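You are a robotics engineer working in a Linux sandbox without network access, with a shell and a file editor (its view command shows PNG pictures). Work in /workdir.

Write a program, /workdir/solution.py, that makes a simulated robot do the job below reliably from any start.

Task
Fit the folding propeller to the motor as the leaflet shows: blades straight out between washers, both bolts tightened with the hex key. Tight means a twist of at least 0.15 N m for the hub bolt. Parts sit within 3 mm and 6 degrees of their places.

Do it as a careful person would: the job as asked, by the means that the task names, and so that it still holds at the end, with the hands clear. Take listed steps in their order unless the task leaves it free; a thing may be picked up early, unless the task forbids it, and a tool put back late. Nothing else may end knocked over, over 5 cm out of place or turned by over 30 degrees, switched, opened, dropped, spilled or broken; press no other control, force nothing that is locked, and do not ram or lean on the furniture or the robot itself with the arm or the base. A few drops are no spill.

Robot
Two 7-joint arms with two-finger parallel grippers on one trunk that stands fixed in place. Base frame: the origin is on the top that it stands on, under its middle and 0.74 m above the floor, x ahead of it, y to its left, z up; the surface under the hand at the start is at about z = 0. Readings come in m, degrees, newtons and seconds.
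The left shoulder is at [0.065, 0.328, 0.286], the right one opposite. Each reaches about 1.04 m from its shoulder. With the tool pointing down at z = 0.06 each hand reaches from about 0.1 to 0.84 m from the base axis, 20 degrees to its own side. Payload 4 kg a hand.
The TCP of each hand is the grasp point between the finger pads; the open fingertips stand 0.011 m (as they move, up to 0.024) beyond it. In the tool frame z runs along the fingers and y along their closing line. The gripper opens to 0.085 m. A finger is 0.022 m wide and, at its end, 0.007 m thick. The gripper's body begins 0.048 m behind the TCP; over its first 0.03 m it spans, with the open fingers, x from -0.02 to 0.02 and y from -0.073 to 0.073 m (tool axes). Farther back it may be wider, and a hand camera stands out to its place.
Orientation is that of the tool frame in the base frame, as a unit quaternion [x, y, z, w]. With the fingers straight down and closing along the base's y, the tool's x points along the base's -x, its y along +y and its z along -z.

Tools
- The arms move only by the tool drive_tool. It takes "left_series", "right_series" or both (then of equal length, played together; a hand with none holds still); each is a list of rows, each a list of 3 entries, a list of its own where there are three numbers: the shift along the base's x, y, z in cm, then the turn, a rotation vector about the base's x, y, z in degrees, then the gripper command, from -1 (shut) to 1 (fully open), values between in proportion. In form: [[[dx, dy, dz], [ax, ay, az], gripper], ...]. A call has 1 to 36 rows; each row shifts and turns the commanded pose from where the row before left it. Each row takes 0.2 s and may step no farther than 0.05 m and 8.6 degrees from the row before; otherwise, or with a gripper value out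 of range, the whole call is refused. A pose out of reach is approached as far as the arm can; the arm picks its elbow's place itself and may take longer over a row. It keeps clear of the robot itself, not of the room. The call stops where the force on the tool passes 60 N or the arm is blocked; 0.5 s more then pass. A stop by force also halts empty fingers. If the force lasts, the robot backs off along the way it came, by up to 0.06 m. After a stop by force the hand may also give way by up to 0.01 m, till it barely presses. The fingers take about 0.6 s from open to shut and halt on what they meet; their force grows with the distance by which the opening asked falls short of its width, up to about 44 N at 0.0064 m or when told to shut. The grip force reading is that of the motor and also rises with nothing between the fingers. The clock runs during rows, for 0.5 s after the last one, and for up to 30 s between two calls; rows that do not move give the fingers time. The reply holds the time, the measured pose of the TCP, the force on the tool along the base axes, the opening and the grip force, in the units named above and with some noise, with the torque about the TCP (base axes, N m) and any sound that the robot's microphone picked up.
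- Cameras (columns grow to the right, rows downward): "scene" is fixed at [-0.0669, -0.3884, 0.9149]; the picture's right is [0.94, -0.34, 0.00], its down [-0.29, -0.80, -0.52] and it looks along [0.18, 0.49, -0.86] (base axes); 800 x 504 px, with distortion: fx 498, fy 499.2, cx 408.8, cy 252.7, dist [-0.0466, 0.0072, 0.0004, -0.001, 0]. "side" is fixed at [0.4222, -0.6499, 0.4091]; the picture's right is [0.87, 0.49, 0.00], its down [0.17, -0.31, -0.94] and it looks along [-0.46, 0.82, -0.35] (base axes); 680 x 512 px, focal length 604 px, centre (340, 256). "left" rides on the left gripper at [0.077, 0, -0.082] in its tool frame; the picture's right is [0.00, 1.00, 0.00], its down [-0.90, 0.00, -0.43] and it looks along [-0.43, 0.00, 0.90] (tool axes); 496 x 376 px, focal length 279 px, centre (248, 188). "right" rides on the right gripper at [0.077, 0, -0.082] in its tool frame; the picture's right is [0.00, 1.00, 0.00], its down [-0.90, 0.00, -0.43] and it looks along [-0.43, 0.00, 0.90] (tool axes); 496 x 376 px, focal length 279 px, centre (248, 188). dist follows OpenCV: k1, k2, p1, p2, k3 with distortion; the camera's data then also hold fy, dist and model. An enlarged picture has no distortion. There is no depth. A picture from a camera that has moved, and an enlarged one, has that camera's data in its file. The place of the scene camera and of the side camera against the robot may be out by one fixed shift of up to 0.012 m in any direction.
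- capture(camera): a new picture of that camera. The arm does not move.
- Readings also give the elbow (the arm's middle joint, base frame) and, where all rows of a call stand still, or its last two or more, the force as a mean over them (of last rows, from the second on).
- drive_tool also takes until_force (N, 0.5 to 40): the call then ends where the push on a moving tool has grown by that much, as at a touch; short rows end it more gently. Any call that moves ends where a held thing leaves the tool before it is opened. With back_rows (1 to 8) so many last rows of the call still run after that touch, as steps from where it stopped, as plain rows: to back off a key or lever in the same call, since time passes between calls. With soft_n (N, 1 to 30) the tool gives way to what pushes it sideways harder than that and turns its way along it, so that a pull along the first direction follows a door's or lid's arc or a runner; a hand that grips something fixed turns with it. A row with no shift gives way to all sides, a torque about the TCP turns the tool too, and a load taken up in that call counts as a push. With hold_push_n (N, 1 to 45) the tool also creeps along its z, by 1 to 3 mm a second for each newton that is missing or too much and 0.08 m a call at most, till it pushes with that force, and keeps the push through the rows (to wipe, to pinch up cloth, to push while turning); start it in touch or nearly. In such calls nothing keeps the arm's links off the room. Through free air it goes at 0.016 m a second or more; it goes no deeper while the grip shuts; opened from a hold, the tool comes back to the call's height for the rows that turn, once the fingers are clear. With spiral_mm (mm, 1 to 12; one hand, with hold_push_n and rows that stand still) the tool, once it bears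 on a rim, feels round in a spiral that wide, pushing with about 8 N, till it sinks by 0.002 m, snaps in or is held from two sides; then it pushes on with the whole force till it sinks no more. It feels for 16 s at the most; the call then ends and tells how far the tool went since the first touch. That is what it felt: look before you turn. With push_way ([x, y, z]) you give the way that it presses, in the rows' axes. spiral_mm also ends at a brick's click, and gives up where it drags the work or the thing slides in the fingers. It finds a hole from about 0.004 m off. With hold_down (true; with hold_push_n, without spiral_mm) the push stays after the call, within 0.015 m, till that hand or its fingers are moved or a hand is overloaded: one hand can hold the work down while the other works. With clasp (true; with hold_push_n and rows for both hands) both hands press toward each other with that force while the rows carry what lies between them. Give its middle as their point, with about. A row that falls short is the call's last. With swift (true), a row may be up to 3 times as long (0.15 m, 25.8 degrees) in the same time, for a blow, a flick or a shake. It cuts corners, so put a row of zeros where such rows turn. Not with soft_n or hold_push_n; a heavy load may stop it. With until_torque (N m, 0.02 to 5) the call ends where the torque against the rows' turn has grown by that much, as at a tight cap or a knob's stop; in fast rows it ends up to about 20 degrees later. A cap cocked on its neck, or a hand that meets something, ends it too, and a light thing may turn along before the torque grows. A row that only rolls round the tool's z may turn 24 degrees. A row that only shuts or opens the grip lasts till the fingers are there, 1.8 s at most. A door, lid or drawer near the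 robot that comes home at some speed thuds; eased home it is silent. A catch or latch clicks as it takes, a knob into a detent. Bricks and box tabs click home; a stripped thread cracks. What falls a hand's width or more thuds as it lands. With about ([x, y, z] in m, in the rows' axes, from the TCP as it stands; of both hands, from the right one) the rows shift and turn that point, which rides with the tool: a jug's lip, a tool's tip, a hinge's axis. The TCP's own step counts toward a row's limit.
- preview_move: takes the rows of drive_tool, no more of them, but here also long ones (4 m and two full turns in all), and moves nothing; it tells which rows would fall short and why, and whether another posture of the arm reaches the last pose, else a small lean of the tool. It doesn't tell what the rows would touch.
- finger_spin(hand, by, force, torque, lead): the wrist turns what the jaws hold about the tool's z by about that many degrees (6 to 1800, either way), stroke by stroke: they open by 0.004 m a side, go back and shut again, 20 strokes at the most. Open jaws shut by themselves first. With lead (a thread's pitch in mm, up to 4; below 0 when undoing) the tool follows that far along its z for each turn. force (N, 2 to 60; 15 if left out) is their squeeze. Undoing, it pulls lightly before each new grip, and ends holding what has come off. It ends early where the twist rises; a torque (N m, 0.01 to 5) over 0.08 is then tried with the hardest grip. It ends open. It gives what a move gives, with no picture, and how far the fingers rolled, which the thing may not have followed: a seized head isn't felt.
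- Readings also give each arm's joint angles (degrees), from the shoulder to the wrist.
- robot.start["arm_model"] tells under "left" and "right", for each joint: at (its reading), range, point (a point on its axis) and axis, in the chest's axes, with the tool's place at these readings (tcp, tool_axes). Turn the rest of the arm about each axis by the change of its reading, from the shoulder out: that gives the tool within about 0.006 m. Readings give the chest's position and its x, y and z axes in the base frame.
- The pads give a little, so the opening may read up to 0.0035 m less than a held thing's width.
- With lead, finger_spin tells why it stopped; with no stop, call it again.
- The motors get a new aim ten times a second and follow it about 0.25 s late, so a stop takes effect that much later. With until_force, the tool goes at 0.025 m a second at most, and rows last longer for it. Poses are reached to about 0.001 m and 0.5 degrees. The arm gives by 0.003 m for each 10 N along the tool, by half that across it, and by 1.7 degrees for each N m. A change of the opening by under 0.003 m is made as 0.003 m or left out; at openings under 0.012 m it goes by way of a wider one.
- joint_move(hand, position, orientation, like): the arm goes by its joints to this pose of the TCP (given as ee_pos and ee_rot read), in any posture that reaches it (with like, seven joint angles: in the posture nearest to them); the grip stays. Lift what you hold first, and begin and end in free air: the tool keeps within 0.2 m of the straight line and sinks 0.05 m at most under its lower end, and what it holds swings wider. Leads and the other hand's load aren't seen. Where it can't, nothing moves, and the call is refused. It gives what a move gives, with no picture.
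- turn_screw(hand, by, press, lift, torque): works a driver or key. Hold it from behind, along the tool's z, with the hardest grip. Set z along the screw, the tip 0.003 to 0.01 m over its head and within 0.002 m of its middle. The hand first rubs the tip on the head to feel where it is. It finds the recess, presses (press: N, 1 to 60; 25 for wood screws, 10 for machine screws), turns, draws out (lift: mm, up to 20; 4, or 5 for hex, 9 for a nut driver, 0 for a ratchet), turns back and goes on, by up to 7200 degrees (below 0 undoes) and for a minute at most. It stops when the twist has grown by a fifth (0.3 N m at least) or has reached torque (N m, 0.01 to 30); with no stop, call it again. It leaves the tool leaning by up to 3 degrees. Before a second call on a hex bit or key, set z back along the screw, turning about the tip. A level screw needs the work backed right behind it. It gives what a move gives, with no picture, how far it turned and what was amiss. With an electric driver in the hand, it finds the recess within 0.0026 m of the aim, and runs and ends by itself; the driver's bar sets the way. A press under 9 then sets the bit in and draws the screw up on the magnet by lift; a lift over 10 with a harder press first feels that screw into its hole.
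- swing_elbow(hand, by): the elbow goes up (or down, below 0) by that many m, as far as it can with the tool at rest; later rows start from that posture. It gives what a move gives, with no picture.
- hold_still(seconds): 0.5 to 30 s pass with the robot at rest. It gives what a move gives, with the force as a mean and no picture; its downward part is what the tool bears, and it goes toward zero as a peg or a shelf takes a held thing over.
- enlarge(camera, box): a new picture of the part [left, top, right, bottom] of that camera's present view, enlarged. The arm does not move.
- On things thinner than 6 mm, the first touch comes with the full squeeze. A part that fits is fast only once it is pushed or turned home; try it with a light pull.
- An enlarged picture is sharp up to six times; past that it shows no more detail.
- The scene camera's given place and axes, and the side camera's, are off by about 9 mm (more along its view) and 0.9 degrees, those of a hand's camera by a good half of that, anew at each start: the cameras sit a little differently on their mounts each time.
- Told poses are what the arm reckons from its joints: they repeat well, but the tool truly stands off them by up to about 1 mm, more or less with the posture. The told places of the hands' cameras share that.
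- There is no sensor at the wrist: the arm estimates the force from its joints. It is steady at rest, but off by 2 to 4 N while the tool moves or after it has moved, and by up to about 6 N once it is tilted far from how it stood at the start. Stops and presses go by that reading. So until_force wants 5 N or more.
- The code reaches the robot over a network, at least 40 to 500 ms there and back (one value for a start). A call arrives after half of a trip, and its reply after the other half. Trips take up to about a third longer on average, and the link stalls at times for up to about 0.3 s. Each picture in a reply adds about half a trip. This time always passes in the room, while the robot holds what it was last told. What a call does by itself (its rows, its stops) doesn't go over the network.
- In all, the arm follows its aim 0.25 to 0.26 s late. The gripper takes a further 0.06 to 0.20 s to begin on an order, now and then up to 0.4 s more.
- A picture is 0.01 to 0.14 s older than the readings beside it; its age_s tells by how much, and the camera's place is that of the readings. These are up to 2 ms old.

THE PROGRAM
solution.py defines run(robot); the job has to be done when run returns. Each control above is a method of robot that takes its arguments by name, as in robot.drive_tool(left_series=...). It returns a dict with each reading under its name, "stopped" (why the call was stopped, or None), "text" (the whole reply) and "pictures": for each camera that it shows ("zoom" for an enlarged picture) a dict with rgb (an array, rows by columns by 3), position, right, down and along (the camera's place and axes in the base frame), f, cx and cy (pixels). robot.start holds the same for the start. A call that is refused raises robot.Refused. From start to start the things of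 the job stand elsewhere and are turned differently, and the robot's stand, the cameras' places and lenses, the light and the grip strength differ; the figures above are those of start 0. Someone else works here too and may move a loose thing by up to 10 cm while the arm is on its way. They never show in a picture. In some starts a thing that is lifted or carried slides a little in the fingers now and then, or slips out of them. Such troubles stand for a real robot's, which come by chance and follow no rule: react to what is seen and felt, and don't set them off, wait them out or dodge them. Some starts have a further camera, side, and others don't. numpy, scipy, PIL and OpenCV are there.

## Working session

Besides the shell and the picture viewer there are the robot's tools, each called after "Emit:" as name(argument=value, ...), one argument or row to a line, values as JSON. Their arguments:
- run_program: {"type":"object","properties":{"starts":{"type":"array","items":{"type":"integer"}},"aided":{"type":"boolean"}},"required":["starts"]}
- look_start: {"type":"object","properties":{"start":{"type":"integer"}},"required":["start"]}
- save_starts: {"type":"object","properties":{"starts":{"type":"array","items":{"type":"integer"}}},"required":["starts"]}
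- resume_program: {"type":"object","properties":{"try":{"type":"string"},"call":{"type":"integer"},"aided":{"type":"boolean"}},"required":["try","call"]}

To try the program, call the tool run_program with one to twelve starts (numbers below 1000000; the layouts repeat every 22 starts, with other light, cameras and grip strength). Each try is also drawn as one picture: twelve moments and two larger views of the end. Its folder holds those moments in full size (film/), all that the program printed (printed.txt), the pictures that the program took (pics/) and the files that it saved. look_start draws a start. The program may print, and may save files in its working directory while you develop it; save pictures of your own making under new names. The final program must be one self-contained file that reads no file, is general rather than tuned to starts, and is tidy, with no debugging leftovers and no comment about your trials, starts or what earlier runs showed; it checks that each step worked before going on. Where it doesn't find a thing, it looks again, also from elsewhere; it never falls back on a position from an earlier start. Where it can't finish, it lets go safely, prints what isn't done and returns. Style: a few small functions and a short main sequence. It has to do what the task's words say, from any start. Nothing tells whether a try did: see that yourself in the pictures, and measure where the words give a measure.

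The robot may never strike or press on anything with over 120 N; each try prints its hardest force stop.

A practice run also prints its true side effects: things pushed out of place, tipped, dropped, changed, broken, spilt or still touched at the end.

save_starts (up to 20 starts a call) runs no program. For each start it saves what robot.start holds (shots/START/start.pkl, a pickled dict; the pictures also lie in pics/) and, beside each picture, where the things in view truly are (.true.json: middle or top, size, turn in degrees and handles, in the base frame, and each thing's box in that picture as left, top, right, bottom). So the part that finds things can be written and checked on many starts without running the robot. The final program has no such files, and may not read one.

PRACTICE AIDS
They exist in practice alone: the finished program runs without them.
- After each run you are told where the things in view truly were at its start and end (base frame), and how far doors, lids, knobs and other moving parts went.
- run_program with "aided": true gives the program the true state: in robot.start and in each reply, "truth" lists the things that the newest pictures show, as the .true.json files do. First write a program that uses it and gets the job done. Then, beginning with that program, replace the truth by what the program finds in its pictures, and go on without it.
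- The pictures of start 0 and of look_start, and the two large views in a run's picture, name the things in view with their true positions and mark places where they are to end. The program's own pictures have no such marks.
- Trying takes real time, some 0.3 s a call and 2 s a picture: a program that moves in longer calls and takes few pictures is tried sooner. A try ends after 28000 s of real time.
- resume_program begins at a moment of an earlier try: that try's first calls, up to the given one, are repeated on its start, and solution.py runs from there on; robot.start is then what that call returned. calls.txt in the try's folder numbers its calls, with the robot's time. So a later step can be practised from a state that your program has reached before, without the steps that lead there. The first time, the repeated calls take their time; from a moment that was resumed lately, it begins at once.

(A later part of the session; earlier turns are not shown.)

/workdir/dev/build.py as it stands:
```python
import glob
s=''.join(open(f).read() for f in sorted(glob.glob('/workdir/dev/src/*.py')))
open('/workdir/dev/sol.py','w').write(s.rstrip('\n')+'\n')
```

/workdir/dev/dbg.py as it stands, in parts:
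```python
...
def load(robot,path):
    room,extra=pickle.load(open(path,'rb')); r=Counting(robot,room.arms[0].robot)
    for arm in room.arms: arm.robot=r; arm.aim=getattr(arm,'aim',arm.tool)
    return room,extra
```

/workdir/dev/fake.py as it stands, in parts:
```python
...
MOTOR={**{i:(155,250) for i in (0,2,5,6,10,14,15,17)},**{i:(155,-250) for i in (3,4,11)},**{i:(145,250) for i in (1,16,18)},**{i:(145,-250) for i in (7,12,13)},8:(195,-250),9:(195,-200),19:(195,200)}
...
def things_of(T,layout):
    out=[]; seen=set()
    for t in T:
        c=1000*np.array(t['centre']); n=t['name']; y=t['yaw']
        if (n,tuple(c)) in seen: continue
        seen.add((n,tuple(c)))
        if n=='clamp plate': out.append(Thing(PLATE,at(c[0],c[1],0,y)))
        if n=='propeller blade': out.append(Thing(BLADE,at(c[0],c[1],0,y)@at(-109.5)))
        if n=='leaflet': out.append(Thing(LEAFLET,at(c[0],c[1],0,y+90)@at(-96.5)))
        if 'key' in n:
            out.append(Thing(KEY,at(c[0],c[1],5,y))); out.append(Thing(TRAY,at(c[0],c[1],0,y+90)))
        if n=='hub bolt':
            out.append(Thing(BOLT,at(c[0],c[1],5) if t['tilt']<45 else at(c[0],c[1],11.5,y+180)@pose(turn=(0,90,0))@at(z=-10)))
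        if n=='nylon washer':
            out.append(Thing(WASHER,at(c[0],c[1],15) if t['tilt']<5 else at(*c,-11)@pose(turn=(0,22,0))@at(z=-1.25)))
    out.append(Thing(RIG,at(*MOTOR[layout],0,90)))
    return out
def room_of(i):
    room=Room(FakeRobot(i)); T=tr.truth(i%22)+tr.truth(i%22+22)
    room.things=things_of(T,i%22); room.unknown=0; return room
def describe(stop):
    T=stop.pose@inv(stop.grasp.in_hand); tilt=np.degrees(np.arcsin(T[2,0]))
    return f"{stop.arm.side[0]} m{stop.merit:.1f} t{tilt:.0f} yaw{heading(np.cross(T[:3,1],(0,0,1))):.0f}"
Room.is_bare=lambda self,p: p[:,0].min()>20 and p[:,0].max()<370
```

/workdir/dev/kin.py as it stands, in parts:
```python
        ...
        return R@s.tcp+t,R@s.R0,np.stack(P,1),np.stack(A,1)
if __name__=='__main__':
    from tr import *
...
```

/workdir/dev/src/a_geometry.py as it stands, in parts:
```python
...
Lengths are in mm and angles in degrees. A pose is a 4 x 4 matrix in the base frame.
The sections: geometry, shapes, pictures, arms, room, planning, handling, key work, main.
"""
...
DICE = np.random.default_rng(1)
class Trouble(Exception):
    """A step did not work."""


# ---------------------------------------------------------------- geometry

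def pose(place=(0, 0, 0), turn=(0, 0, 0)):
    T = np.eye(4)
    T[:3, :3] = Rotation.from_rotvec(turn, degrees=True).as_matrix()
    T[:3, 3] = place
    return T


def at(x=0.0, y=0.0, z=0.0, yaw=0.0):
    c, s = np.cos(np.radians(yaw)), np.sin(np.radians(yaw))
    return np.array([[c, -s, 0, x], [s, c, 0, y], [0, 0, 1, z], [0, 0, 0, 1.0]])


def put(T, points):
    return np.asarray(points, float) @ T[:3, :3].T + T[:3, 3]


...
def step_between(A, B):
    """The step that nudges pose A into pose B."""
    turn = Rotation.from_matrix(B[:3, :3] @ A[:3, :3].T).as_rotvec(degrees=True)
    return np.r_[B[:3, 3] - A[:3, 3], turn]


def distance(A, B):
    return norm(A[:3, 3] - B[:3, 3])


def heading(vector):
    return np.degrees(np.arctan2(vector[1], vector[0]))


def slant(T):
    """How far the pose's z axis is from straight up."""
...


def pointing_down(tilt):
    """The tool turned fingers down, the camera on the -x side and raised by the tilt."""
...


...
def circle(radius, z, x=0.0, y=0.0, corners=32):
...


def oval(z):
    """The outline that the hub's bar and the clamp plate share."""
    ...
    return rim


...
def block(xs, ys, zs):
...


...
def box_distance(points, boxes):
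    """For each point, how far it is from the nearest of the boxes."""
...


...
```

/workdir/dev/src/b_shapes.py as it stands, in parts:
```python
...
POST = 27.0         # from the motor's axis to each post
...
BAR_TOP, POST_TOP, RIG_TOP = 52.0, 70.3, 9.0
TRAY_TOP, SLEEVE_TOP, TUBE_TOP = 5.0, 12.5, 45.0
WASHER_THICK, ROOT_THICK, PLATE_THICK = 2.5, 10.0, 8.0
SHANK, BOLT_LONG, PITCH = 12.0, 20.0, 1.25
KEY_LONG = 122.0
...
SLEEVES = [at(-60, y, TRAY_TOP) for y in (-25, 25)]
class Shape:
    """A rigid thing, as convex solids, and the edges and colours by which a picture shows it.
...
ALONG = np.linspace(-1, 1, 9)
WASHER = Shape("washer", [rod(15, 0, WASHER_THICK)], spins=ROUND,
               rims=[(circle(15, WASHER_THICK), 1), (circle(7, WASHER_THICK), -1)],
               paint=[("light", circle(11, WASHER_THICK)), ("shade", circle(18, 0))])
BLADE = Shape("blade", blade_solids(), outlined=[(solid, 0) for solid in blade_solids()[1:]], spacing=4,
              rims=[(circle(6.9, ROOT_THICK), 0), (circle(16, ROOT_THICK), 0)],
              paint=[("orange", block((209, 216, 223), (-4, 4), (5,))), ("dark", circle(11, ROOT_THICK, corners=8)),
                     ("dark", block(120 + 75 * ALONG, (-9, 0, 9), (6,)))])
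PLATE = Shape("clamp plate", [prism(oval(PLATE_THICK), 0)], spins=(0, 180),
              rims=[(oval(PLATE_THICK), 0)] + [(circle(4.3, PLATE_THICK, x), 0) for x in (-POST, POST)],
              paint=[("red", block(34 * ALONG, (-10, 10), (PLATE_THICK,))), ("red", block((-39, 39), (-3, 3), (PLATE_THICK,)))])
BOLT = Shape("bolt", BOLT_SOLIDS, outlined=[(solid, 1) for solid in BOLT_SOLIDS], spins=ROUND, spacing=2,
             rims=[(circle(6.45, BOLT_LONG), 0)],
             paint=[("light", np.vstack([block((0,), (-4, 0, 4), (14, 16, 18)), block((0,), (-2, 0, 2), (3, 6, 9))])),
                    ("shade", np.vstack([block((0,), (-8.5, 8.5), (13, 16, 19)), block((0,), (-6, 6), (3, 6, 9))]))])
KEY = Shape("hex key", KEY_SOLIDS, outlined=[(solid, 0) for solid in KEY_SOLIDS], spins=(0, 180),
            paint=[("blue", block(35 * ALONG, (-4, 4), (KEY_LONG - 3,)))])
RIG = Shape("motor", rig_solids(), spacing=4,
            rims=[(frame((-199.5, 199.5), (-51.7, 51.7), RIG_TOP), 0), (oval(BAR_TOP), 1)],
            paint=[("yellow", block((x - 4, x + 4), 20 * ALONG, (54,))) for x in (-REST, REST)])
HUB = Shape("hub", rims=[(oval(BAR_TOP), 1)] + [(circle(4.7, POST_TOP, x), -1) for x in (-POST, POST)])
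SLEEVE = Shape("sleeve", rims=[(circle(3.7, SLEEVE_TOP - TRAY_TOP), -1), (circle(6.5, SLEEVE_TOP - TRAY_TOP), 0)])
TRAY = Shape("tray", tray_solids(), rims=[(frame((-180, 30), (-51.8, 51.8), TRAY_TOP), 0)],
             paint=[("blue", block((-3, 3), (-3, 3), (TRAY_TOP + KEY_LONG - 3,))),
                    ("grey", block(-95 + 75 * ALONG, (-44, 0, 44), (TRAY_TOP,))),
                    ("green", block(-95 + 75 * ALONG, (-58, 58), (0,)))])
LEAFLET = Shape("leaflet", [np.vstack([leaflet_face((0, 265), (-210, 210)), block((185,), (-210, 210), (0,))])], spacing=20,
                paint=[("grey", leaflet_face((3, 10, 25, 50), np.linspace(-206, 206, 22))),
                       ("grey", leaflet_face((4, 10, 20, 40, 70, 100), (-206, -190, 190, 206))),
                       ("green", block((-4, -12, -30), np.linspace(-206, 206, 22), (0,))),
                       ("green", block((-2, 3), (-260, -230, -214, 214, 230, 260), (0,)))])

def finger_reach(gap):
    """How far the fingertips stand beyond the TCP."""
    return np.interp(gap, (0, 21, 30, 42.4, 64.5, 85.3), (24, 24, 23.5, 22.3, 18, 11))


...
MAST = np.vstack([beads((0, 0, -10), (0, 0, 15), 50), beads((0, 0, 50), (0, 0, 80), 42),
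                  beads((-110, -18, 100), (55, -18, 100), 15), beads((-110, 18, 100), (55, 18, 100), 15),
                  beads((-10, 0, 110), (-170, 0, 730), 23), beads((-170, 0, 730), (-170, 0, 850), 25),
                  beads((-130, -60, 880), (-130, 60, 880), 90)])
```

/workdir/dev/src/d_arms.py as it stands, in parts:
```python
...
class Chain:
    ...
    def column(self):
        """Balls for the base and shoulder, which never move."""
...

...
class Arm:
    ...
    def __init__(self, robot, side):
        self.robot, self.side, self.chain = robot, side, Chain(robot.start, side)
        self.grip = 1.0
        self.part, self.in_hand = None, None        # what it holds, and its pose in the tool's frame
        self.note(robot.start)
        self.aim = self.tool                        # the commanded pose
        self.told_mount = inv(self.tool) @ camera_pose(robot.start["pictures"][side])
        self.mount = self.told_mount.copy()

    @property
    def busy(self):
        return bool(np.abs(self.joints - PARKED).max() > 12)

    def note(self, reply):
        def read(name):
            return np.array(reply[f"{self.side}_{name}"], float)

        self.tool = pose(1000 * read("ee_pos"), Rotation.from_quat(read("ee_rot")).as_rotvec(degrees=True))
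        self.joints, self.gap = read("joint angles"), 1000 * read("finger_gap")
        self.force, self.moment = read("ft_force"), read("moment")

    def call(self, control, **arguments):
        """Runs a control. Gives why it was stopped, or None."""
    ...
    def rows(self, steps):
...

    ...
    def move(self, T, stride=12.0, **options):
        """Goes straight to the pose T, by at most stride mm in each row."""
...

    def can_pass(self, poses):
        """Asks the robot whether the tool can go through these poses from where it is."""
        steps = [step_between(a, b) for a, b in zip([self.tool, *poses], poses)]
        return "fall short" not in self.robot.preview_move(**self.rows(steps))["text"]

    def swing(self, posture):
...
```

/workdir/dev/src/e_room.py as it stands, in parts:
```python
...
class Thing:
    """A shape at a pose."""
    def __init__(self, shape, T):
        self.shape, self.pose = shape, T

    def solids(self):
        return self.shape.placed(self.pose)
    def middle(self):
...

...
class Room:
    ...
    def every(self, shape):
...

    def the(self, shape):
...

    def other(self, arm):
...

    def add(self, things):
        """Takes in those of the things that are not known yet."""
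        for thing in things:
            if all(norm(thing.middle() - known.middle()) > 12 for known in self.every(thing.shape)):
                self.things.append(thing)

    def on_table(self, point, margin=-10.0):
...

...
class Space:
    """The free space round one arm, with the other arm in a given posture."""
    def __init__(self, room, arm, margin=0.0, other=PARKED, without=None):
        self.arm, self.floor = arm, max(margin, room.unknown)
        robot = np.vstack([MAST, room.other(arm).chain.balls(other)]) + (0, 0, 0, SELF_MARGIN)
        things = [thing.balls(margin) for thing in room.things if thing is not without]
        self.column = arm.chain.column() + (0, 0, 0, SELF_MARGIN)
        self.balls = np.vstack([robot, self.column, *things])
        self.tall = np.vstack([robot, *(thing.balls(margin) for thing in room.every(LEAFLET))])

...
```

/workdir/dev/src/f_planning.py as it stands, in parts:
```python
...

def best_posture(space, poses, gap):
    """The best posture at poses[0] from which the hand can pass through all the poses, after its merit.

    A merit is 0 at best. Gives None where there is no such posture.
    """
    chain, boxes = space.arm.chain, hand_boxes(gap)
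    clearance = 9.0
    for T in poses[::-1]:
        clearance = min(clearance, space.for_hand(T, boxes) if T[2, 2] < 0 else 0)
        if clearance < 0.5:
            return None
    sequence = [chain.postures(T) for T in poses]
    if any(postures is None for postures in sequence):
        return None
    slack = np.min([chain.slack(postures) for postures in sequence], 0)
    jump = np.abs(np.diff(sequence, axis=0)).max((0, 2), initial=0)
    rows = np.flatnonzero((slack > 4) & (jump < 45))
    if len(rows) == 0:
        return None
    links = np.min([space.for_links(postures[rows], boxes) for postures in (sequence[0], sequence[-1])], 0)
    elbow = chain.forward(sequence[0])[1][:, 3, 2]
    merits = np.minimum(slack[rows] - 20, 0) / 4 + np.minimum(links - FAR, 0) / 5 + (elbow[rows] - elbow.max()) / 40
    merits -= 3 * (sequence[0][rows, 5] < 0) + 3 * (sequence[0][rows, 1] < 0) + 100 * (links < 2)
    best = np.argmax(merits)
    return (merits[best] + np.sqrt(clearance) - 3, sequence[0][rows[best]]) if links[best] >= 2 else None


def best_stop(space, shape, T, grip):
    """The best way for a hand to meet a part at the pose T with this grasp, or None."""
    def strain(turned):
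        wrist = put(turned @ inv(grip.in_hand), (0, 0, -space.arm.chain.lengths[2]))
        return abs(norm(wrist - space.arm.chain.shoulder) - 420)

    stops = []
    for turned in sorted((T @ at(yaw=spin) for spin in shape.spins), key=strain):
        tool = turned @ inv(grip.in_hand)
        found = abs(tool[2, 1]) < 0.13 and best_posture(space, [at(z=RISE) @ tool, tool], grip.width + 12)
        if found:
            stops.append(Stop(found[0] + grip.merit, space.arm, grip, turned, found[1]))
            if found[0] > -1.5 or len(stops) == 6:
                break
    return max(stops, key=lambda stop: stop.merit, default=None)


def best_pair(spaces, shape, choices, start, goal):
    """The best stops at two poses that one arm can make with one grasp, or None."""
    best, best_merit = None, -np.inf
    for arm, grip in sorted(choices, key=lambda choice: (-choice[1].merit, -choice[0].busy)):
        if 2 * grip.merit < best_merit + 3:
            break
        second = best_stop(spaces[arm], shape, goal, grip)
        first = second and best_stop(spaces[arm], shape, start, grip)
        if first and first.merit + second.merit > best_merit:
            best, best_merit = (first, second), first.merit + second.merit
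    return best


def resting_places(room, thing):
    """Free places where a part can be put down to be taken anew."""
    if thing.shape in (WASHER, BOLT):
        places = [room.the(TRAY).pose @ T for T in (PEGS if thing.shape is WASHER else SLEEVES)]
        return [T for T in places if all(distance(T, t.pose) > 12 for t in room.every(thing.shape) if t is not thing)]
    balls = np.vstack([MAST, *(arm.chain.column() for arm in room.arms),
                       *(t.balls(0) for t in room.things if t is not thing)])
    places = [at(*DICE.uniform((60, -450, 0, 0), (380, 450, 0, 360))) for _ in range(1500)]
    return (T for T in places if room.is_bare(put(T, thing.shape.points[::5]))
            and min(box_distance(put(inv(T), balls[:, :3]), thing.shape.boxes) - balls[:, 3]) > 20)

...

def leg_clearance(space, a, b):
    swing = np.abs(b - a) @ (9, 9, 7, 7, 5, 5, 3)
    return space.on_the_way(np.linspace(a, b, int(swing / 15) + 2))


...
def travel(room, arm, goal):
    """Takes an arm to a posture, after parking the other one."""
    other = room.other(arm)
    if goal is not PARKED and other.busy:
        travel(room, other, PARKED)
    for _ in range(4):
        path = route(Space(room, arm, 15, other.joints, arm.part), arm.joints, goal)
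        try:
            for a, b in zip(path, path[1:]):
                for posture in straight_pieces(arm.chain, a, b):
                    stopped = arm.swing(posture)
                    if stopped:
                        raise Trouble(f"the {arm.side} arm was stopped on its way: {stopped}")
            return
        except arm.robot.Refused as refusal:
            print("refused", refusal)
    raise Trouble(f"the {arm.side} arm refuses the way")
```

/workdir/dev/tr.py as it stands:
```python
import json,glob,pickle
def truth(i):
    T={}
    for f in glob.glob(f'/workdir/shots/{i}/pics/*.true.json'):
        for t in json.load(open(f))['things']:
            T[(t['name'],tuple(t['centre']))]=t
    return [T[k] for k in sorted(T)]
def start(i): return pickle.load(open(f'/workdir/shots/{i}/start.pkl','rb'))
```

View /tmp/a.png

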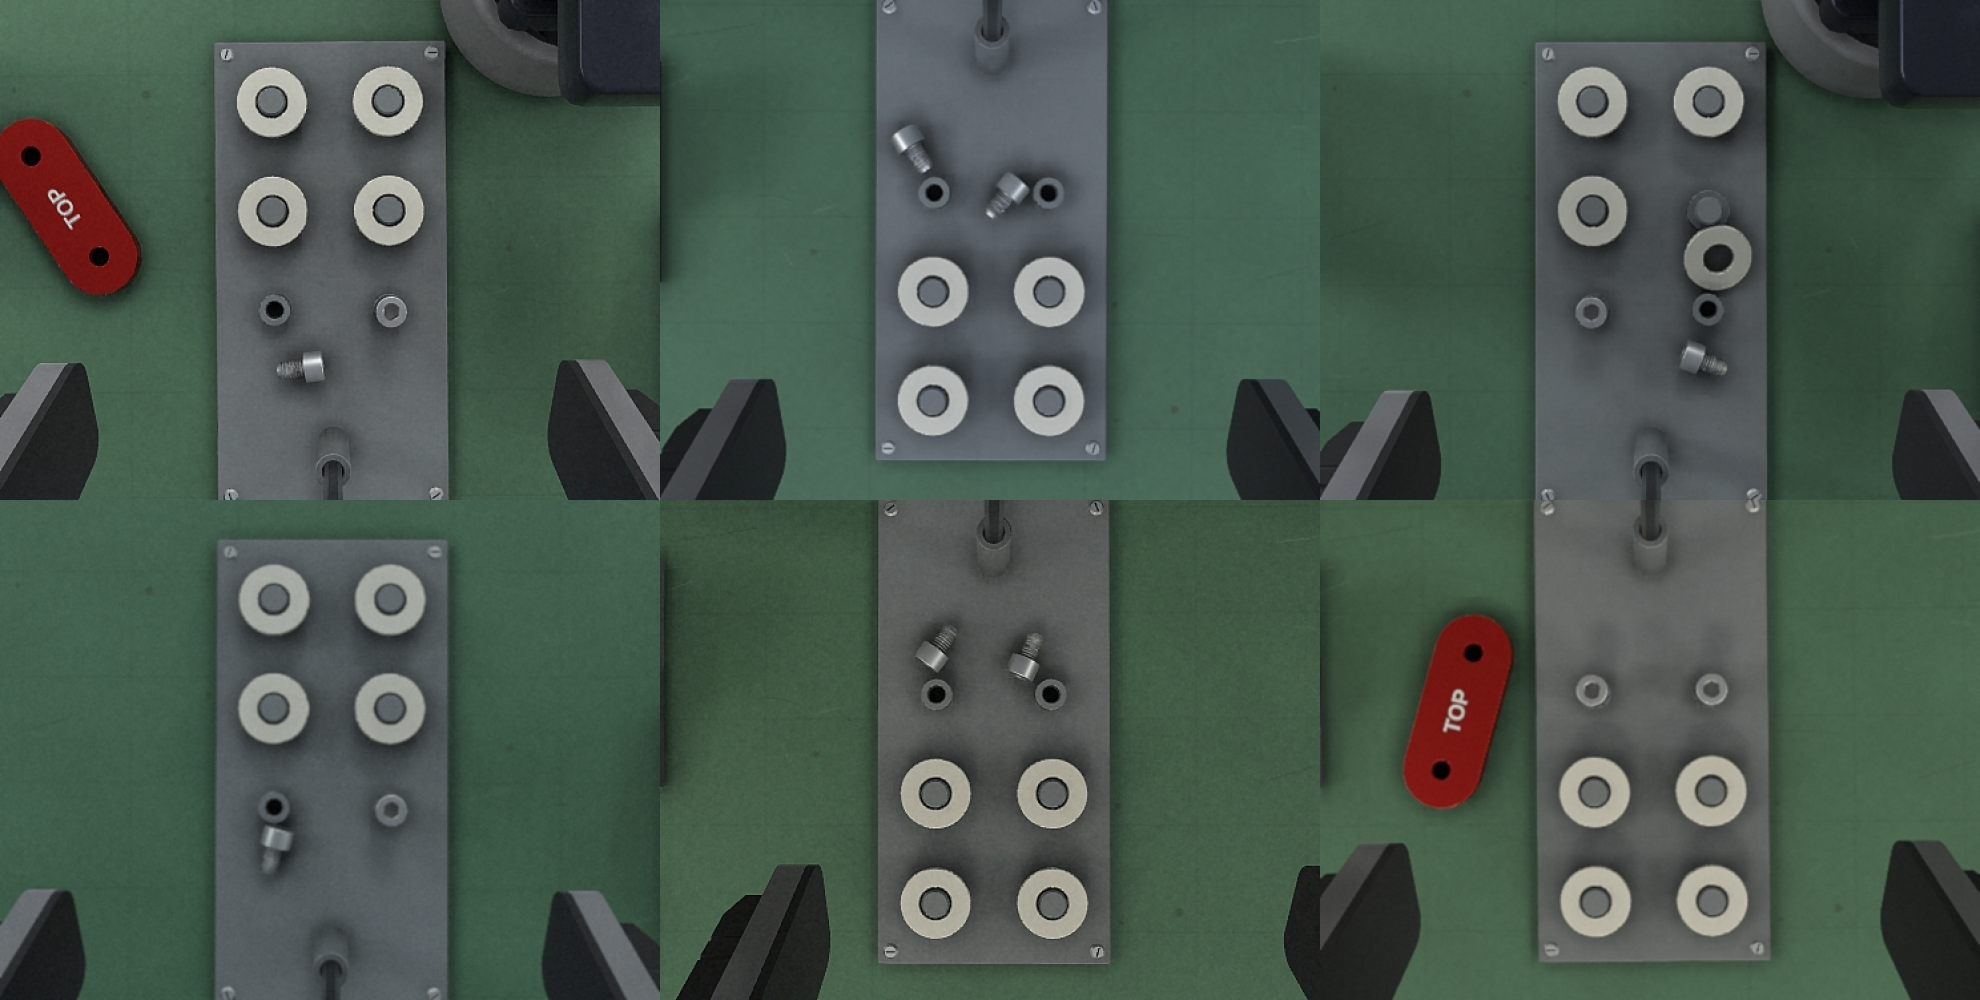

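```bash
cd /workdir/dev && cp -r src src_bak1 && python3 - <<'E'
import re
def sub(f,a,b,n=1):
    s=open('src/'+f).read(); assert s.count(a)>=1,(f,a); open('src/'+f,'w').write(s.replace(a,b) if n==0 else s.replace(a,b,n))
# geometry
sub('a_geometry.py','''    """A step did not work."""
''','''    """A step did not work."""


class Lost(Trouble):
    """A thing is not where it was taken to be."""

    def __init__(self, thing):
        super().__init__(f"a {thing.shape.name} is lost")
        self.thing = thing
''')
sub('a_geometry.py','planning, handling, key work','planning, finding, handling, key work')
# shapes
sub('b_shapes.py','''HUB = Shape("hub", rims=[(oval(BAR_TOP), 1)] + [(circle(4.7, POST_TOP, x), -1) for x in (-POST, POST)])
SLEEVE = Shape("sleeve", rims=[(circle(3.7, SLEEVE_TOP - TRAY_TOP), -1), (circle(6.5, SLEEVE_TOP - TRAY_TOP), 0)])
''','')
sub('b_shapes.py','''                    ("green", block(-95 + 75 * ALONG, (-58, 58), (0,)))])
''','''                    ("green", block(-95 + 75 * ALONG, (-58, 58), (0,))),
                    ("grey", block((-176,), 8 * ALONG, (TRAY_TOP,))), ("green", block((-186,), 8 * ALONG, (0,)))])
''')
sub('b_shapes.py','''

def finger_reach(gap):''','''
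COUNT = {RIG: 1, TRAY: 1, KEY: 1, LEAFLET: 1, BLADE: 2, PLATE: 1, WASHER: 4, BOLT: 2}
MARKS = {       # what shows, from close by, where the seats on a thing are
    PLATE: PLATE,
    RIG: Shape("posts", rims=[(circle(4.7, POST_TOP, x), -1) for x in (-POST, POST)]),
    TRAY: Shape("bores", rims=[(circle(3.7, SLEEVE_TOP, *T[:2, 3]), -1) for T in SLEEVES] + [(circle(4.7, TUBE_TOP), -1)])}


def finger_reach(gap):''')
# arms
sub('d_arms.py','''        self.part, self.in_hand = None, None        # what it holds, and its pose in the tool's frame
''','''        self.part, self.in_hand = None, None        # what it holds, and its pose in the tool's frame
        self.least_gap = 0.0                        # fingers closer than this have lost it
''')
sub('d_arms.py','''    def note(self, reply):''','''    @property
    def held(self):
        """The pose of what the hand holds."""
        return self.tool @ self.in_hand

    def note(self, reply):''')
sub('d_arms.py','''            self.aim = self.tool
        return reply["stopped"]''','''            self.aim = self.tool
        if self.part:
            self.part.pose = self.held
            if self.gap < self.least_gap:
                lost, self.part = self.part, None
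                raise Lost(lost)
        return reply["stopped"]''')
sub('d_arms.py','''    def can_pass(self, poses):
        """Asks the robot whether the tool can go through these poses from where it is."""
        steps = [step_between(a, b) for a, b in zip([self.tool, *poses], poses)]
        return "fall short" not in self.robot.preview_move(**self.rows(steps))["text"]
''','''    def bring(self, T, **options):
        """Takes what the hand holds straight to the pose T."""
        return self.move(T @ inv(self.in_hand), **options)

    def rise_to(self, z):
        self.move(at(z=max(0, z - self.aim[2, 3])) @ self.aim)
''')
# room
sub('e_room.py','''        self.shape, self.pose = shape, T
''','''        self.shape, self.pose = shape, T
        self.done = False       # whether a part sits on the motor
''')
sub('e_room.py','''    def add(self, things):
        """Takes in those of the things that are not known yet."""
        for thing in things:
            if all(norm(thing.middle() - known.middle()) > 12 for known in self.every(thing.shape)):
                self.things.append(thing)
''','''    def lacks(self, shape):
        return len(self.every(shape)) < COUNT[shape]

    def add(self, shape, poses):
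        """Takes in new things at these poses, till none of that shape is lacking."""
        poses = iter(poses)
        while self.lacks(shape) and (T := next(poses, None)) is not None:
            thing = Thing(shape, T)
            if all(norm(thing.middle() - known.middle()) > 12 for known in self.every(shape)):
                self.things.append(thing)

    def solids(self, but=None):
        return [solid for thing in self.things if thing is not but for solid in thing.solids()]
''')
sub('e_room.py','self.arm, self.floor = arm, max(margin, room.unknown)','self.arm, self.floor = arm, room.unknown if margin else 0.0')
E
cat > /tmp/plan_head.py <<'E'
# ---------------------------------------------------------------- planning

RISE = 60.0         # each pick and each placing begins this far above its pose
TILTS = (0, 15, 25, 35, 45, -15, -30)
LYING = pose((-BOLT_LONG / 2, 0, 6.5), (0, 90, 0))      # a bolt on its side, the head toward +x

# in_hand: the part's pose in the tool's frame; drop: how far above its seat the part is let go
Grasp = namedtuple("Grasp", "in_hand width opening drop merit")
Stop = namedtuple("Stop", "merit arm grasp pose posture")       # pose: the part's, turned as the hand meets it


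def grasp(point, yaw, tilt, sink, width, merit=0.0, spare=12.0, drop=0.0, inward=None, part=at()):
    """Fingers either side of a point. Their lowest corner is sink below it, and inward from it along their tips."""
    sine, cosine = abs(np.sin(np.radians(tilt))), np.cos(np.radians(tilt))
    inward = inward or min(11.0, 0.5 * sink / max(sine, 1e-6))
    contact = (np.sign(tilt) * (inward - 11), 0, finger_reach(width) - (sink - inward * sine) / cosine)
    tool = at(*point, yaw) @ pointing_down(tilt) @ at(*np.negative(contact))
    return Grasp(inv(tool) @ part, width, width + spare, drop, merit - abs(tilt - 25) / 8 - 4 * (tilt < 0))


def raising_grasps():
    """Slanted grasps of a bolt's head that clear the ground both while it lies and when it stands."""
    for tilt, spare in product((45, 50, 55, 60, -30, -35, -40, -45), (10, 6)):
        inward = 22 - 5 / np.cos(np.radians(tilt))
        yield grasp((0, 0, SHANK + 1.5), 0, tilt, inward * abs(np.sin(np.radians(tilt))), 13, spare / 2, spare, 1.5, inward)


def shifting_grasps():
    """Grasps of a lying bolt: across its head, end to end, and across its shank."""
    for way, tilt, spare in product((0, 180), TILTS, (10, 6)):
        yield grasp((6, 0, 13), way, tilt, 9.5, 13, spare / 2 - 5, spare, part=LYING)
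        yield grasp((0, 0, 13), way + 90, tilt, 10.5, BOLT_LONG, spare / 2 - 7, spare, part=LYING)
        if tilt == 0:
            yield grasp((-10.5, 0, 10.5), way, tilt, 7.5, 8, spare / 2 - 7, spare, part=LYING)


def grasps(shape, start, goal):
    """The ways to hold a part that is to go from one pose to another."""
    if shape is WASHER and lies_flat(start):
        return [grasp((0, 0, WASHER_THICK), 0, 0, 1.7, 30, spare=8)]
    if shape is WASHER:
        return [grasp((0, 0, WASHER_THICK), 0, tilt, 4.5, 30, drop=3) for tilt in TILTS]
    if shape is BLADE:
        return [grasp((0, 0, ROOT_THICK), way + skew, tilt, 6, 32, -abs(skew) / 10)
                for way, skew, tilt in product((0, 180), (0, -20, 20), TILTS)]
    if shape is PLATE:
        return [grasp((x, 0, PLATE_THICK), 0, tilt, 5, 34, -abs(x) / 8) for x, tilt in product((0, -18, 18), TILTS)]
    if shape is BOLT and slant(start) > 45:
        return list(shifting_grasps() if slant(goal) > 45 else raising_grasps())
    if shape is BOLT:
        return [grasp((0, 0, BOLT_LONG), 0, tilt, 7, 13) for tilt in TILTS]
    return [grasp((0, 0, KEY_LONG), 0, tilt, 20, 18) for tilt in TILTS]


def lies_flat(T):
    """Whether a washer at this pose has the table or a base plate right under it."""
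    return T[2, 3] < RIG_TOP + 1 and slant(T) < 5


E
python3 - <<'E'
s=open('/workdir/dev/src/f_planning.py').read()
a=s.index('def best_posture'); b=s.index('def best_stop'); c=s.index('def leg_clearance')
mid='''def best_stop(space, shape, T, grip):
    """The best way for a hand to meet a part at the pose T with this grasp, or None."""
    def strain(turned):
        wrist = put(turned @ inv(grip.in_hand), (0, 0, -space.arm.chain.lengths[2]))
        return abs(norm(wrist - space.arm.chain.shoulder) - 420)

    stops = []
    for turned in sorted((T @ at(yaw=spin) for spin in shape.spins), key=strain):
        tool = turned @ inv(grip.in_hand)
        poses = [at(z=z) @ tool for z in (RISE, RISE / 2, 0)]
        found = abs(tool[2, 1]) < 0.13 and best_posture(space, poses, grip.opening)
        if found:
            stops.append(Stop(found[0] + grip.merit, space.arm, grip, turned, found[1]))
            if found[0] > -1.5 or len(stops) == 6:
                break
    return max(stops, key=lambda stop: stop.merit, default=None)


def best_pair(shape, choices, start, goal):
    """The best stops at two poses among choices of an arm's space and a grasp, or None."""
    best, best_merit = None, -np.inf
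    for space, grip in sorted(choices, key=lambda choice: (-choice[1].merit, -choice[0].arm.busy)):
        if 2 * grip.merit < best_merit + 3:
            break
        first = best_stop(space, shape, start, grip)
        second = first and best_stop(space, shape, at(z=grip.drop) @ goal, grip)
        if second and first.merit + second.merit > best_merit:
            best, best_merit = (first, second), first.merit + second.merit
    return best


def resting_places(room, thing):
    """Free places on the table, between a part and the robot's front, where it can be put down to be taken anew."""
    balls = np.vstack([MAST, *(arm.chain.column() for arm in room.arms), *(t.balls(0) for t in room.things)])
    for share in DICE.random(1000):
        x, y = share * thing.middle()[:2] + (1 - share) * np.array([250, 0]) + DICE.normal(0, 90, 2)
        T = at(x, y, 0, DICE.uniform(0, 360)) @ (LYING if thing.shape is BOLT else at())
        corners = put(T, thing.shape.points[::9])
        if (all(60 < point[0] < 380 and room.on_table(point, 40) for point in corners)
                and min(box_distance(put(inv(T), balls[:, :3]), thing.shape.boxes) - balls[:, 3]) > 25):
            yield T


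def plan_move(room, thing, goals):
    """A stop to pick a part at and one to set it down: at a goal, or else at a place on the way. Or None."""
    def best_of(pairs):
        return max(filter(None, pairs), key=lambda pair: pair[0].merit + pair[1].merit, default=None)

    def able(start, goal, end):
        return [(space, grip) for space, grip in product(spaces, grasps(shape, start, goal))
                if best_stop(space, shape, at(z=grip.drop * (end is goal)) @ end, grip)]

    shape, spaces = thing.shape, [Space(room, arm, without=thing) for arm in room.arms]
    direct = best_of(best_pair(shape, product(spaces, grasps(shape, thing.pose, goal)), thing.pose, goal) for goal in goals)
    places = [] if direct or shape is BOLT and slant(thing.pose) < 45 else list(islice(resting_places(room, thing), 60))
    if not places:
        return direct
    picks, relays = able(thing.pose, places[0], thing.pose), []
    finishes = [able(places[0], goal, goal) for goal in goals]
    for place in places if picks else []:
        onward = best_of(best_pair(shape, choices, place, goal) for choices, goal in zip(finishes, goals))
        there = onward and best_pair(shape, picks, thing.pose, place)
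        if there:
            relays.append((sum(stop.merit for stop in there + onward), there))
        if len(relays) == 4:
            break
    return max(relays, key=lambda relay: relay[0], default=(0, None))[1]


'''
s=open('/tmp/plan_head.py').read()+s[a:b]+mid+s[c:]
s=s.replace('''        except arm.robot.Refused as refusal:
            print("refused", refusal)
''','''        except arm.robot.Refused:
            continue
''')
open('/workdir/dev/src/f_planning.py','w').write(s)
E
cat > p5.py <<'E'
# lying bolts offline
from fake import *
import time,sys
def chain(room,thing):
    tray=room.the(TRAY).pose; out=[]
    for k in range(3):
        free=[tray@S for S in SLEEVES if all(distance(tray@S,b.pose)>4 or slant(b.pose)>45 for b in room.every(BOLT))]
        t=time.time(); plan=plan_move(room,thing,free)
        if not plan: out.append('NONE %.0fs'%(time.time()-t)); return False,out
        out.append('[%s | %s w%d o%d %.0fs]'%(describe(plan[0]),describe(plan[1]),plan[0].grasp.width,plan[0].grasp.opening,time.time()-t))
        thing.pose=at(z=-plan[1].grasp.drop)@plan[1].pose
        if slant(thing.pose)<45: return True,out
        thing.pose=at(*thing.middle()[:2],0,heading(thing.pose[:,2]))@LYING
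    return False,out
if __name__=='__main__':
  for i in map(int,sys.argv[1:]):
    room=room_of(i); room.things=[t for t in room.things if t.shape not in (WASHER,BLADE,PLATE) and not (t.shape is BOLT and slant(t.pose)<45)]
    if i==5:
        for b in room.every(BOLT): b.pose=at(*b.middle()[:2],5,heading(b.pose[:,2])+180)@LYING
    for b in room.every(BOLT):
        p=put(inv(room.the(TRAY).pose),b.middle()); h=heading((inv(room.the(TRAY).pose)@b.pose)[:,2])
        print(i,p.round(),round(h),*chain(room,b)); room.things.remove(b)
E
python3 - <<'E'
s=open('/workdir/dev/fake.py').read()
s=s.replace("room.unknown=0; return room","room.unknown=45; flip=i%22 in (1,16,18,7,12,13); x=MOTOR[i%22][0]; a,b=(x-465,x+235) if flip else (x-235,x+465); room.table=np.float32([[a,-900],[b,-900],[b,900],[a,900]]); return room")
s=s[:s.index('Room.is_bare')]
open('/workdir/dev/fake.py','w').write(s)
E
python3 build.py; export OMP_NUM_THREADS=1; (python3 p5.py 0 1 2 3 5 > /tmp/o1 2>&1 &  python3 p5.py 7 8 11 12 13 > /tmp/o2 2>&1; wait); cat /tmp/o1 /tmp/o2
```

```text
0 [-34. -12.  11.] 97 True ['[l m-3.7 t-20 yaw7 | l m-2.9 t-5 yaw-120 w20 o30 20s]', '[l m0.7 t-45 yaw150 | l m1.1 t45 yaw-165 w13 o23 1s]']
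1 [-40.  35.  11.] 32 True ['[l m-1.3 t25 yaw32 | l m-1.4 t25 yaw43 w13 o23 15s]', '[r m0.8 t-45 yaw43 | r m1.6 t45 yaw-75 w13 o23 1s]']
1 [-61.  -6.  11.] -40 True ['[l m-5.4 t25 yaw-40 | l m-1.1 t25 yaw134 w13 o23 14s]', '[l m0.8 t-45 yaw134 | l m1.4 t45 yaw-0 w13 o23 0s]']
2 [-38.  21.  11.] -112 True ['[l m-4.2 t20 yaw158 | l m-4.7 t-10 yaw-96 w20 o30 26s]', '[l m0.7 t-45 yaw174 | l m1.1 t45 yaw-165 w13 o23 1s]']
3 [-43. -24.  11.] 165 True ['[r m-6.4 t-45 yaw-15 | r m1.3 t45 yaw-150 w13 o23 1s]']
5 [-56.  -7.  11.] 100 False ['NONE 18s']
5 [-56.  -6.  11.] 100 False ['NONE 19s']
Traceback (most recent call last):
  File "/workdir/dev/p5.py", line 21, in <module>
    p=put(inv(room.the(TRAY).pose),b.middle()); h=heading((inv(room.the(TRAY).pose)@b.pose)[:,2])
              ~~~~~~~~^^^^^^
  File "/workdir/dev/sol.py", line 714, in the
    return self.every(shape)[0]
           ~~~~~~~~~~~~~~~~~^^^
IndexError: list index out of range
```

```bash
cd /workdir/dev && python3 - <<'E'
def sub(f,a,b,n=1):
    s=open(f).read(); assert s.count(a)>=1,(f,a); open(f,'w').write(s.replace(a,b,n))
sub('src/f_planning.py','''        inward = 22 - 5 / np.cos(np.radians(tilt))
        yield grasp((0, 0, SHANK + 1.5), 0, tilt, inward * abs(np.sin(np.radians(tilt))), 13, spare / 2, spare, 1.5, inward)
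''','''        inward, merit = 22 - 5 / np.cos(np.radians(tilt)), spare / 2 - 5 - abs(abs(tilt - 10) - 45) / 3
        yield grasp((0, 0, SHANK + 1.5), 0, tilt, inward * abs(np.sin(np.radians(tilt))), 13, merit, spare, 1.5, inward)
''')
sub('src/f_planning.py','''    stops = []
    for turned in sorted((T @ at(yaw=spin) for spin in shape.spins), key=strain):
        tool = turned @ inv(grip.in_hand)
        poses = [at(z=z) @ tool for z in (RISE, RISE / 2, 0)]
        found = abs(tool[2, 1]) < 0.13 and best_posture(space, poses, grip.opening)
        if found:
            stops.append(Stop(found[0] + grip.merit, space.arm, grip, turned, found[1]))
            if found[0] > -1.5 or len(stops) == 6:
                break
    return max(stops, key=lambda stop: stop.merit, default=None)
''','''    def stops():
        turns = [T @ at(yaw=spin) for spin in shape.spins]
        for turned in sorted((S for S in turns if abs(S[2, :3] @ grip.in_hand[1, :3]) < 0.13), key=strain):
            found = best_posture(space, [at(z=z) @ turned @ inv(grip.in_hand) for z in (RISE, RISE / 2, 0)], grip.opening)
            if found:
                yield Stop(found[0] + grip.merit, space.arm, grip, turned, found[1])
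                if found[0] > -1.5:
                    return

    case = (T.tobytes(), grip.in_hand.tobytes(), grip.opening)
    if case not in space.known:
        space.known[case] = max(islice(stops(), 6), key=lambda stop: stop.merit, default=None)
    return space.known[case]
''')
sub('src/f_planning.py','''    def able(start, goal, end):
        return [(space, grip) for space, grip in product(spaces, grasps(shape, start, goal))
                if best_stop(space, shape, at(z=grip.drop * (end is goal)) @ end, grip)]

    shape, spaces = thing.shape, [Space(room, arm, without=thing) for arm in room.arms]
    direct = best_of(best_pair(shape, product(spaces, grasps(shape, thing.pose, goal)), thing.pose, goal) for goal in goals)
    places = [] if direct or shape is BOLT and slant(thing.pose) < 45 else list(islice(resting_places(room, thing), 60))
    if not places:
        return direct
    picks, relays = able(thing.pose, places[0], thing.pose), []
    finishes = [able(places[0], goal, goal) for goal in goals]
    for place in places if picks else []:
        onward = best_of(best_pair(shape, choices, place, goal) for choices, goal in zip(finishes, goals))
        there = onward and best_pair(shape, picks, thing.pose, place)
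        if there:
''','''    def between(start, goal):
        return best_pair(shape, product(spaces, grasps(shape, start, goal)), start, goal)

    shape, spaces = thing.shape, [Space(room, arm, without=thing) for arm in room.arms]
    direct, relays = best_of(between(thing.pose, goal) for goal in goals), []
    if direct or shape is BOLT and slant(thing.pose) < 45:
        return direct
    for place in islice(resting_places(room, thing), 60):
        there = between(thing.pose, place)
        onward = there and best_of(between(place, goal) for goal in goals)
        if onward:
''')
sub('src/e_room.py','''        robot = np.vstack([MAST, room.other(arm)''','''        self.known = {}     # stops that have been worked out
        robot = np.vstack([MAST, room.other(arm)''')
sub('fake.py',"T=tr.truth(i%22)+tr.truth(i%22+22)","import glob,pickle; T=sum((pickle.load(open(f,'rb'))['T'] for f in glob.glob('/workdir/runs/02[45]_start%d/survey.pkl'%(i%22))),[])[::-1]+tr.truth(i%22)")
sub('fake.py',"        if (n,tuple(c)) in seen: continue","        if any(m==n and norm(c-p)<12 for m,p in seen): continue")
E
python3 build.py; export OMP_NUM_THREADS=1; (python3 p5.py 0 1 2 3 5 > /tmp/o1 2>&1 &  python3 p5.py 7 8 11 12 13 > /tmp/o2 2>&1; wait); cat /tmp/o1 /tmp/o2; python3 -m cProfile -s cumtime p5.py 0 | head -40
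```

```text
0 [-34. -12.  11.] 97 True ['[l m-3.3 t25 yaw-173 | l m-2.8 t10 yaw148 w20 o30 5s]', '[l m-5.5 t-35 yaw-122 | l m-6.5 t55 yaw-150 w13 o23 1s]']
1 [-61.  -6.  11.] -40 True ['[l m-5.4 t25 yaw-40 | l m-1.1 t25 yaw-163 w13 o23 3s]', '[l m-5.5 t-35 yaw-163 | l m-4.9 t55 yaw-0 w13 o23 0s]']
1 [-40.  35.  11.] 32 True ['[l m-1.3 t25 yaw32 | l m-1.1 t25 yaw-149 w13 o23 6s]', '[r m-5.5 t-35 yaw-149 | r m-4.7 t55 yaw-75 w13 o23 0s]']
2 [-38.  21.  11.] -112 True ['[l m-4.2 t20 yaw158 | l m-4.6 t5 yaw-73 w20 o30 18s]', '[l m-5.5 t-35 yaw-163 | l m-6.5 t55 yaw-150 w13 o23 1s]']
3 [-43. -24.  11.] 165 True ['[r m-14.5 t-40 yaw-15 | r m-6.0 t50 yaw-150 w13 o23 1s]']
5 [-56.  -7.  11.] 100 False ['NONE 7s']
7 [-42. -25.  11.] 37 True ['[r m-1.5 t25 yaw37 | r m-4.2 t25 yaw-80 w13 o23 5s]', '[r m-5.5 t-35 yaw-80 | r m-5.0 t55 yaw-15 w13 o23 0s]']
8 [-37. -19.  11.] 23 True ['[r m-1.1 t25 yaw23 | r m-1.1 t25 yaw172 w13 o23 6s]', '[r m-5.5 t-35 yaw172 | r m-4.7 t55 yaw-30 w13 o23 0s]']
11 [-38.  33.  11.] -140 True ['[r m-5.4 t-35 yaw40 | r m-5.0 t55 yaw-150 w13 o23 0s]']
12 [-46. -21.  11.] 73 True ['[l m-4.2 t40 yaw-17 | l m-2.7 t-5 yaw114 w20 o30 2s]', '[r m-5.5 t-35 yaw-156 | r m-5.0 t55 yaw-15 w13 o23 0s]']
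13 [-45. -14.  11.] 156 True ['[r m-9.1 t45 yaw66 | r m-5.5 t0 yaw12 w20 o30 6s]', '[r m-5.5 t-35 yaw102 | r m-5.0 t55 yaw-15 w13 o23 0s]']
13 [-41.  25.  11.] 143 True ['[r m-5.3 t45 yaw-37 | r m-3.6 t45 yaw126 w13 o23 6s]', '[r m-5.5 t-35 yaw-54 | r m-5.0 t55 yaw-15 w13 o23 0s]']
0 [-34. -12.  11.] 97 True ['[l m-3.3 t25 yaw-173 | l m-2.8 t10 yaw148 w20 o30 6s]', '[l m-5.5 t-35 yaw-122 | l m-6.5 t55 yaw-150 w13 o23 1s]']
         1710761 function calls (1695867 primitive calls) in 9.014 seconds

   Ordered by: cumulative time

   ncalls  tottime  percall  cumtime  percall filename:lineno(function)
    381/1    0.006    0.000    9.020    9.020 {built-in method builtins.exec}
        1    0.000    0.000    9.020    9.020 p5.py:1(<module>)
        1    0.001    0.001    6.816    6.816 p5.py:4(chain)
        2    0.000    0.000    6.814    3.407 sol.py:935(plan_move)
       25    0.001    0.000    6.731    0.269 sol.py:940(between)
4419/4201    0.006    0.000    6.687    0.002 {built-in method builtins.max}
       25    0.002    0.000    6.655    0.266 sol.py:910(best_pair)
      485    0.004    0.000    6.643    0.014 sol.py:889(best_stop)
      294    0.047    0.000    6.635    0.023 sol.py:895(stops)
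     1077    0.027    0.000    6.330    0.006 sol.py:862(best_posture)
        9    0.000    0.000    5.993    0.666 sol.py:937(best_of)
       21    0.000    0.000    5.070    0.241 sol.py:949(<genexpr>)
     1254    0.011    0.000    4.188    0.003 sol.py:769(for_hand)
     1254    1.157    0.001    4.147    0.003 sol.py:747(box_clearance)
     1396    1.593    0.001    2.773    0.002 sol.py:134(box_distance)
    473/2    0.005    0.000    2.170    1.085 <frozen importlib._bootstrap>:1349(_find_and_load)
    472/2    0.003    0.000    2.170    1.085 <frozen importlib._bootstrap>:1304(_find_and_load_unlocked)
    452/2    0.003    0.000    2.170    1.085 <frozen importlib._bootstrap>:911(_load_unlocked)
    367/2    0.002    0.000    2.170    1.085 <frozen importlib._bootstrap_external>:1017(exec_module)
   1112/5    0.004    0.000    2.169    0.434 <frozen importlib._bootstrap>:480(_call_with_frames_removed)
       56    0.005    0.000    2.169    0.039 __init__.py:1(<module>)
        1    0.000    0.000    2.167    2.167 fake.py:1(<module>)
        1    0.001    0.001    2.132    2.132 sol.py:1(<module>)
    68239    1.596    0.000    1.596    0.000 {method 'reduce' of 'numpy.ufunc' objects}
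       10    0.002    0.000    1.385    0.139 sol.py:168(__init__)
       36    0.212    0.006    1.382    0.038 sol.py:118(skin)
      414    0.088    0.000    1.024    0.002 sol.py:511(postures)
     2214    0.007    0.000    0.951    0.000 {method 'sum' of 'numpy.ndarray' objects}
     2214    0.003    0.000    0.944    0.000 _methods.py:49(_sum)
        6    0.000    0.000    0.923    0.154 sol.py:944(<genexpr>)
       36    0.003    0.000    0.874    0.024 _arraysetops_impl.py:145(unique)
       36    0.055    0.002    0.863    0.024 _arraysetops_impl.py:348(_unique1d)
       36    0.793    0.022    0.793    0.022 {method 'argsort' of 'numpy.ndarray' objects}
      408    0.071    0.000    0.679    0.002 sol.py:534(polished)
```

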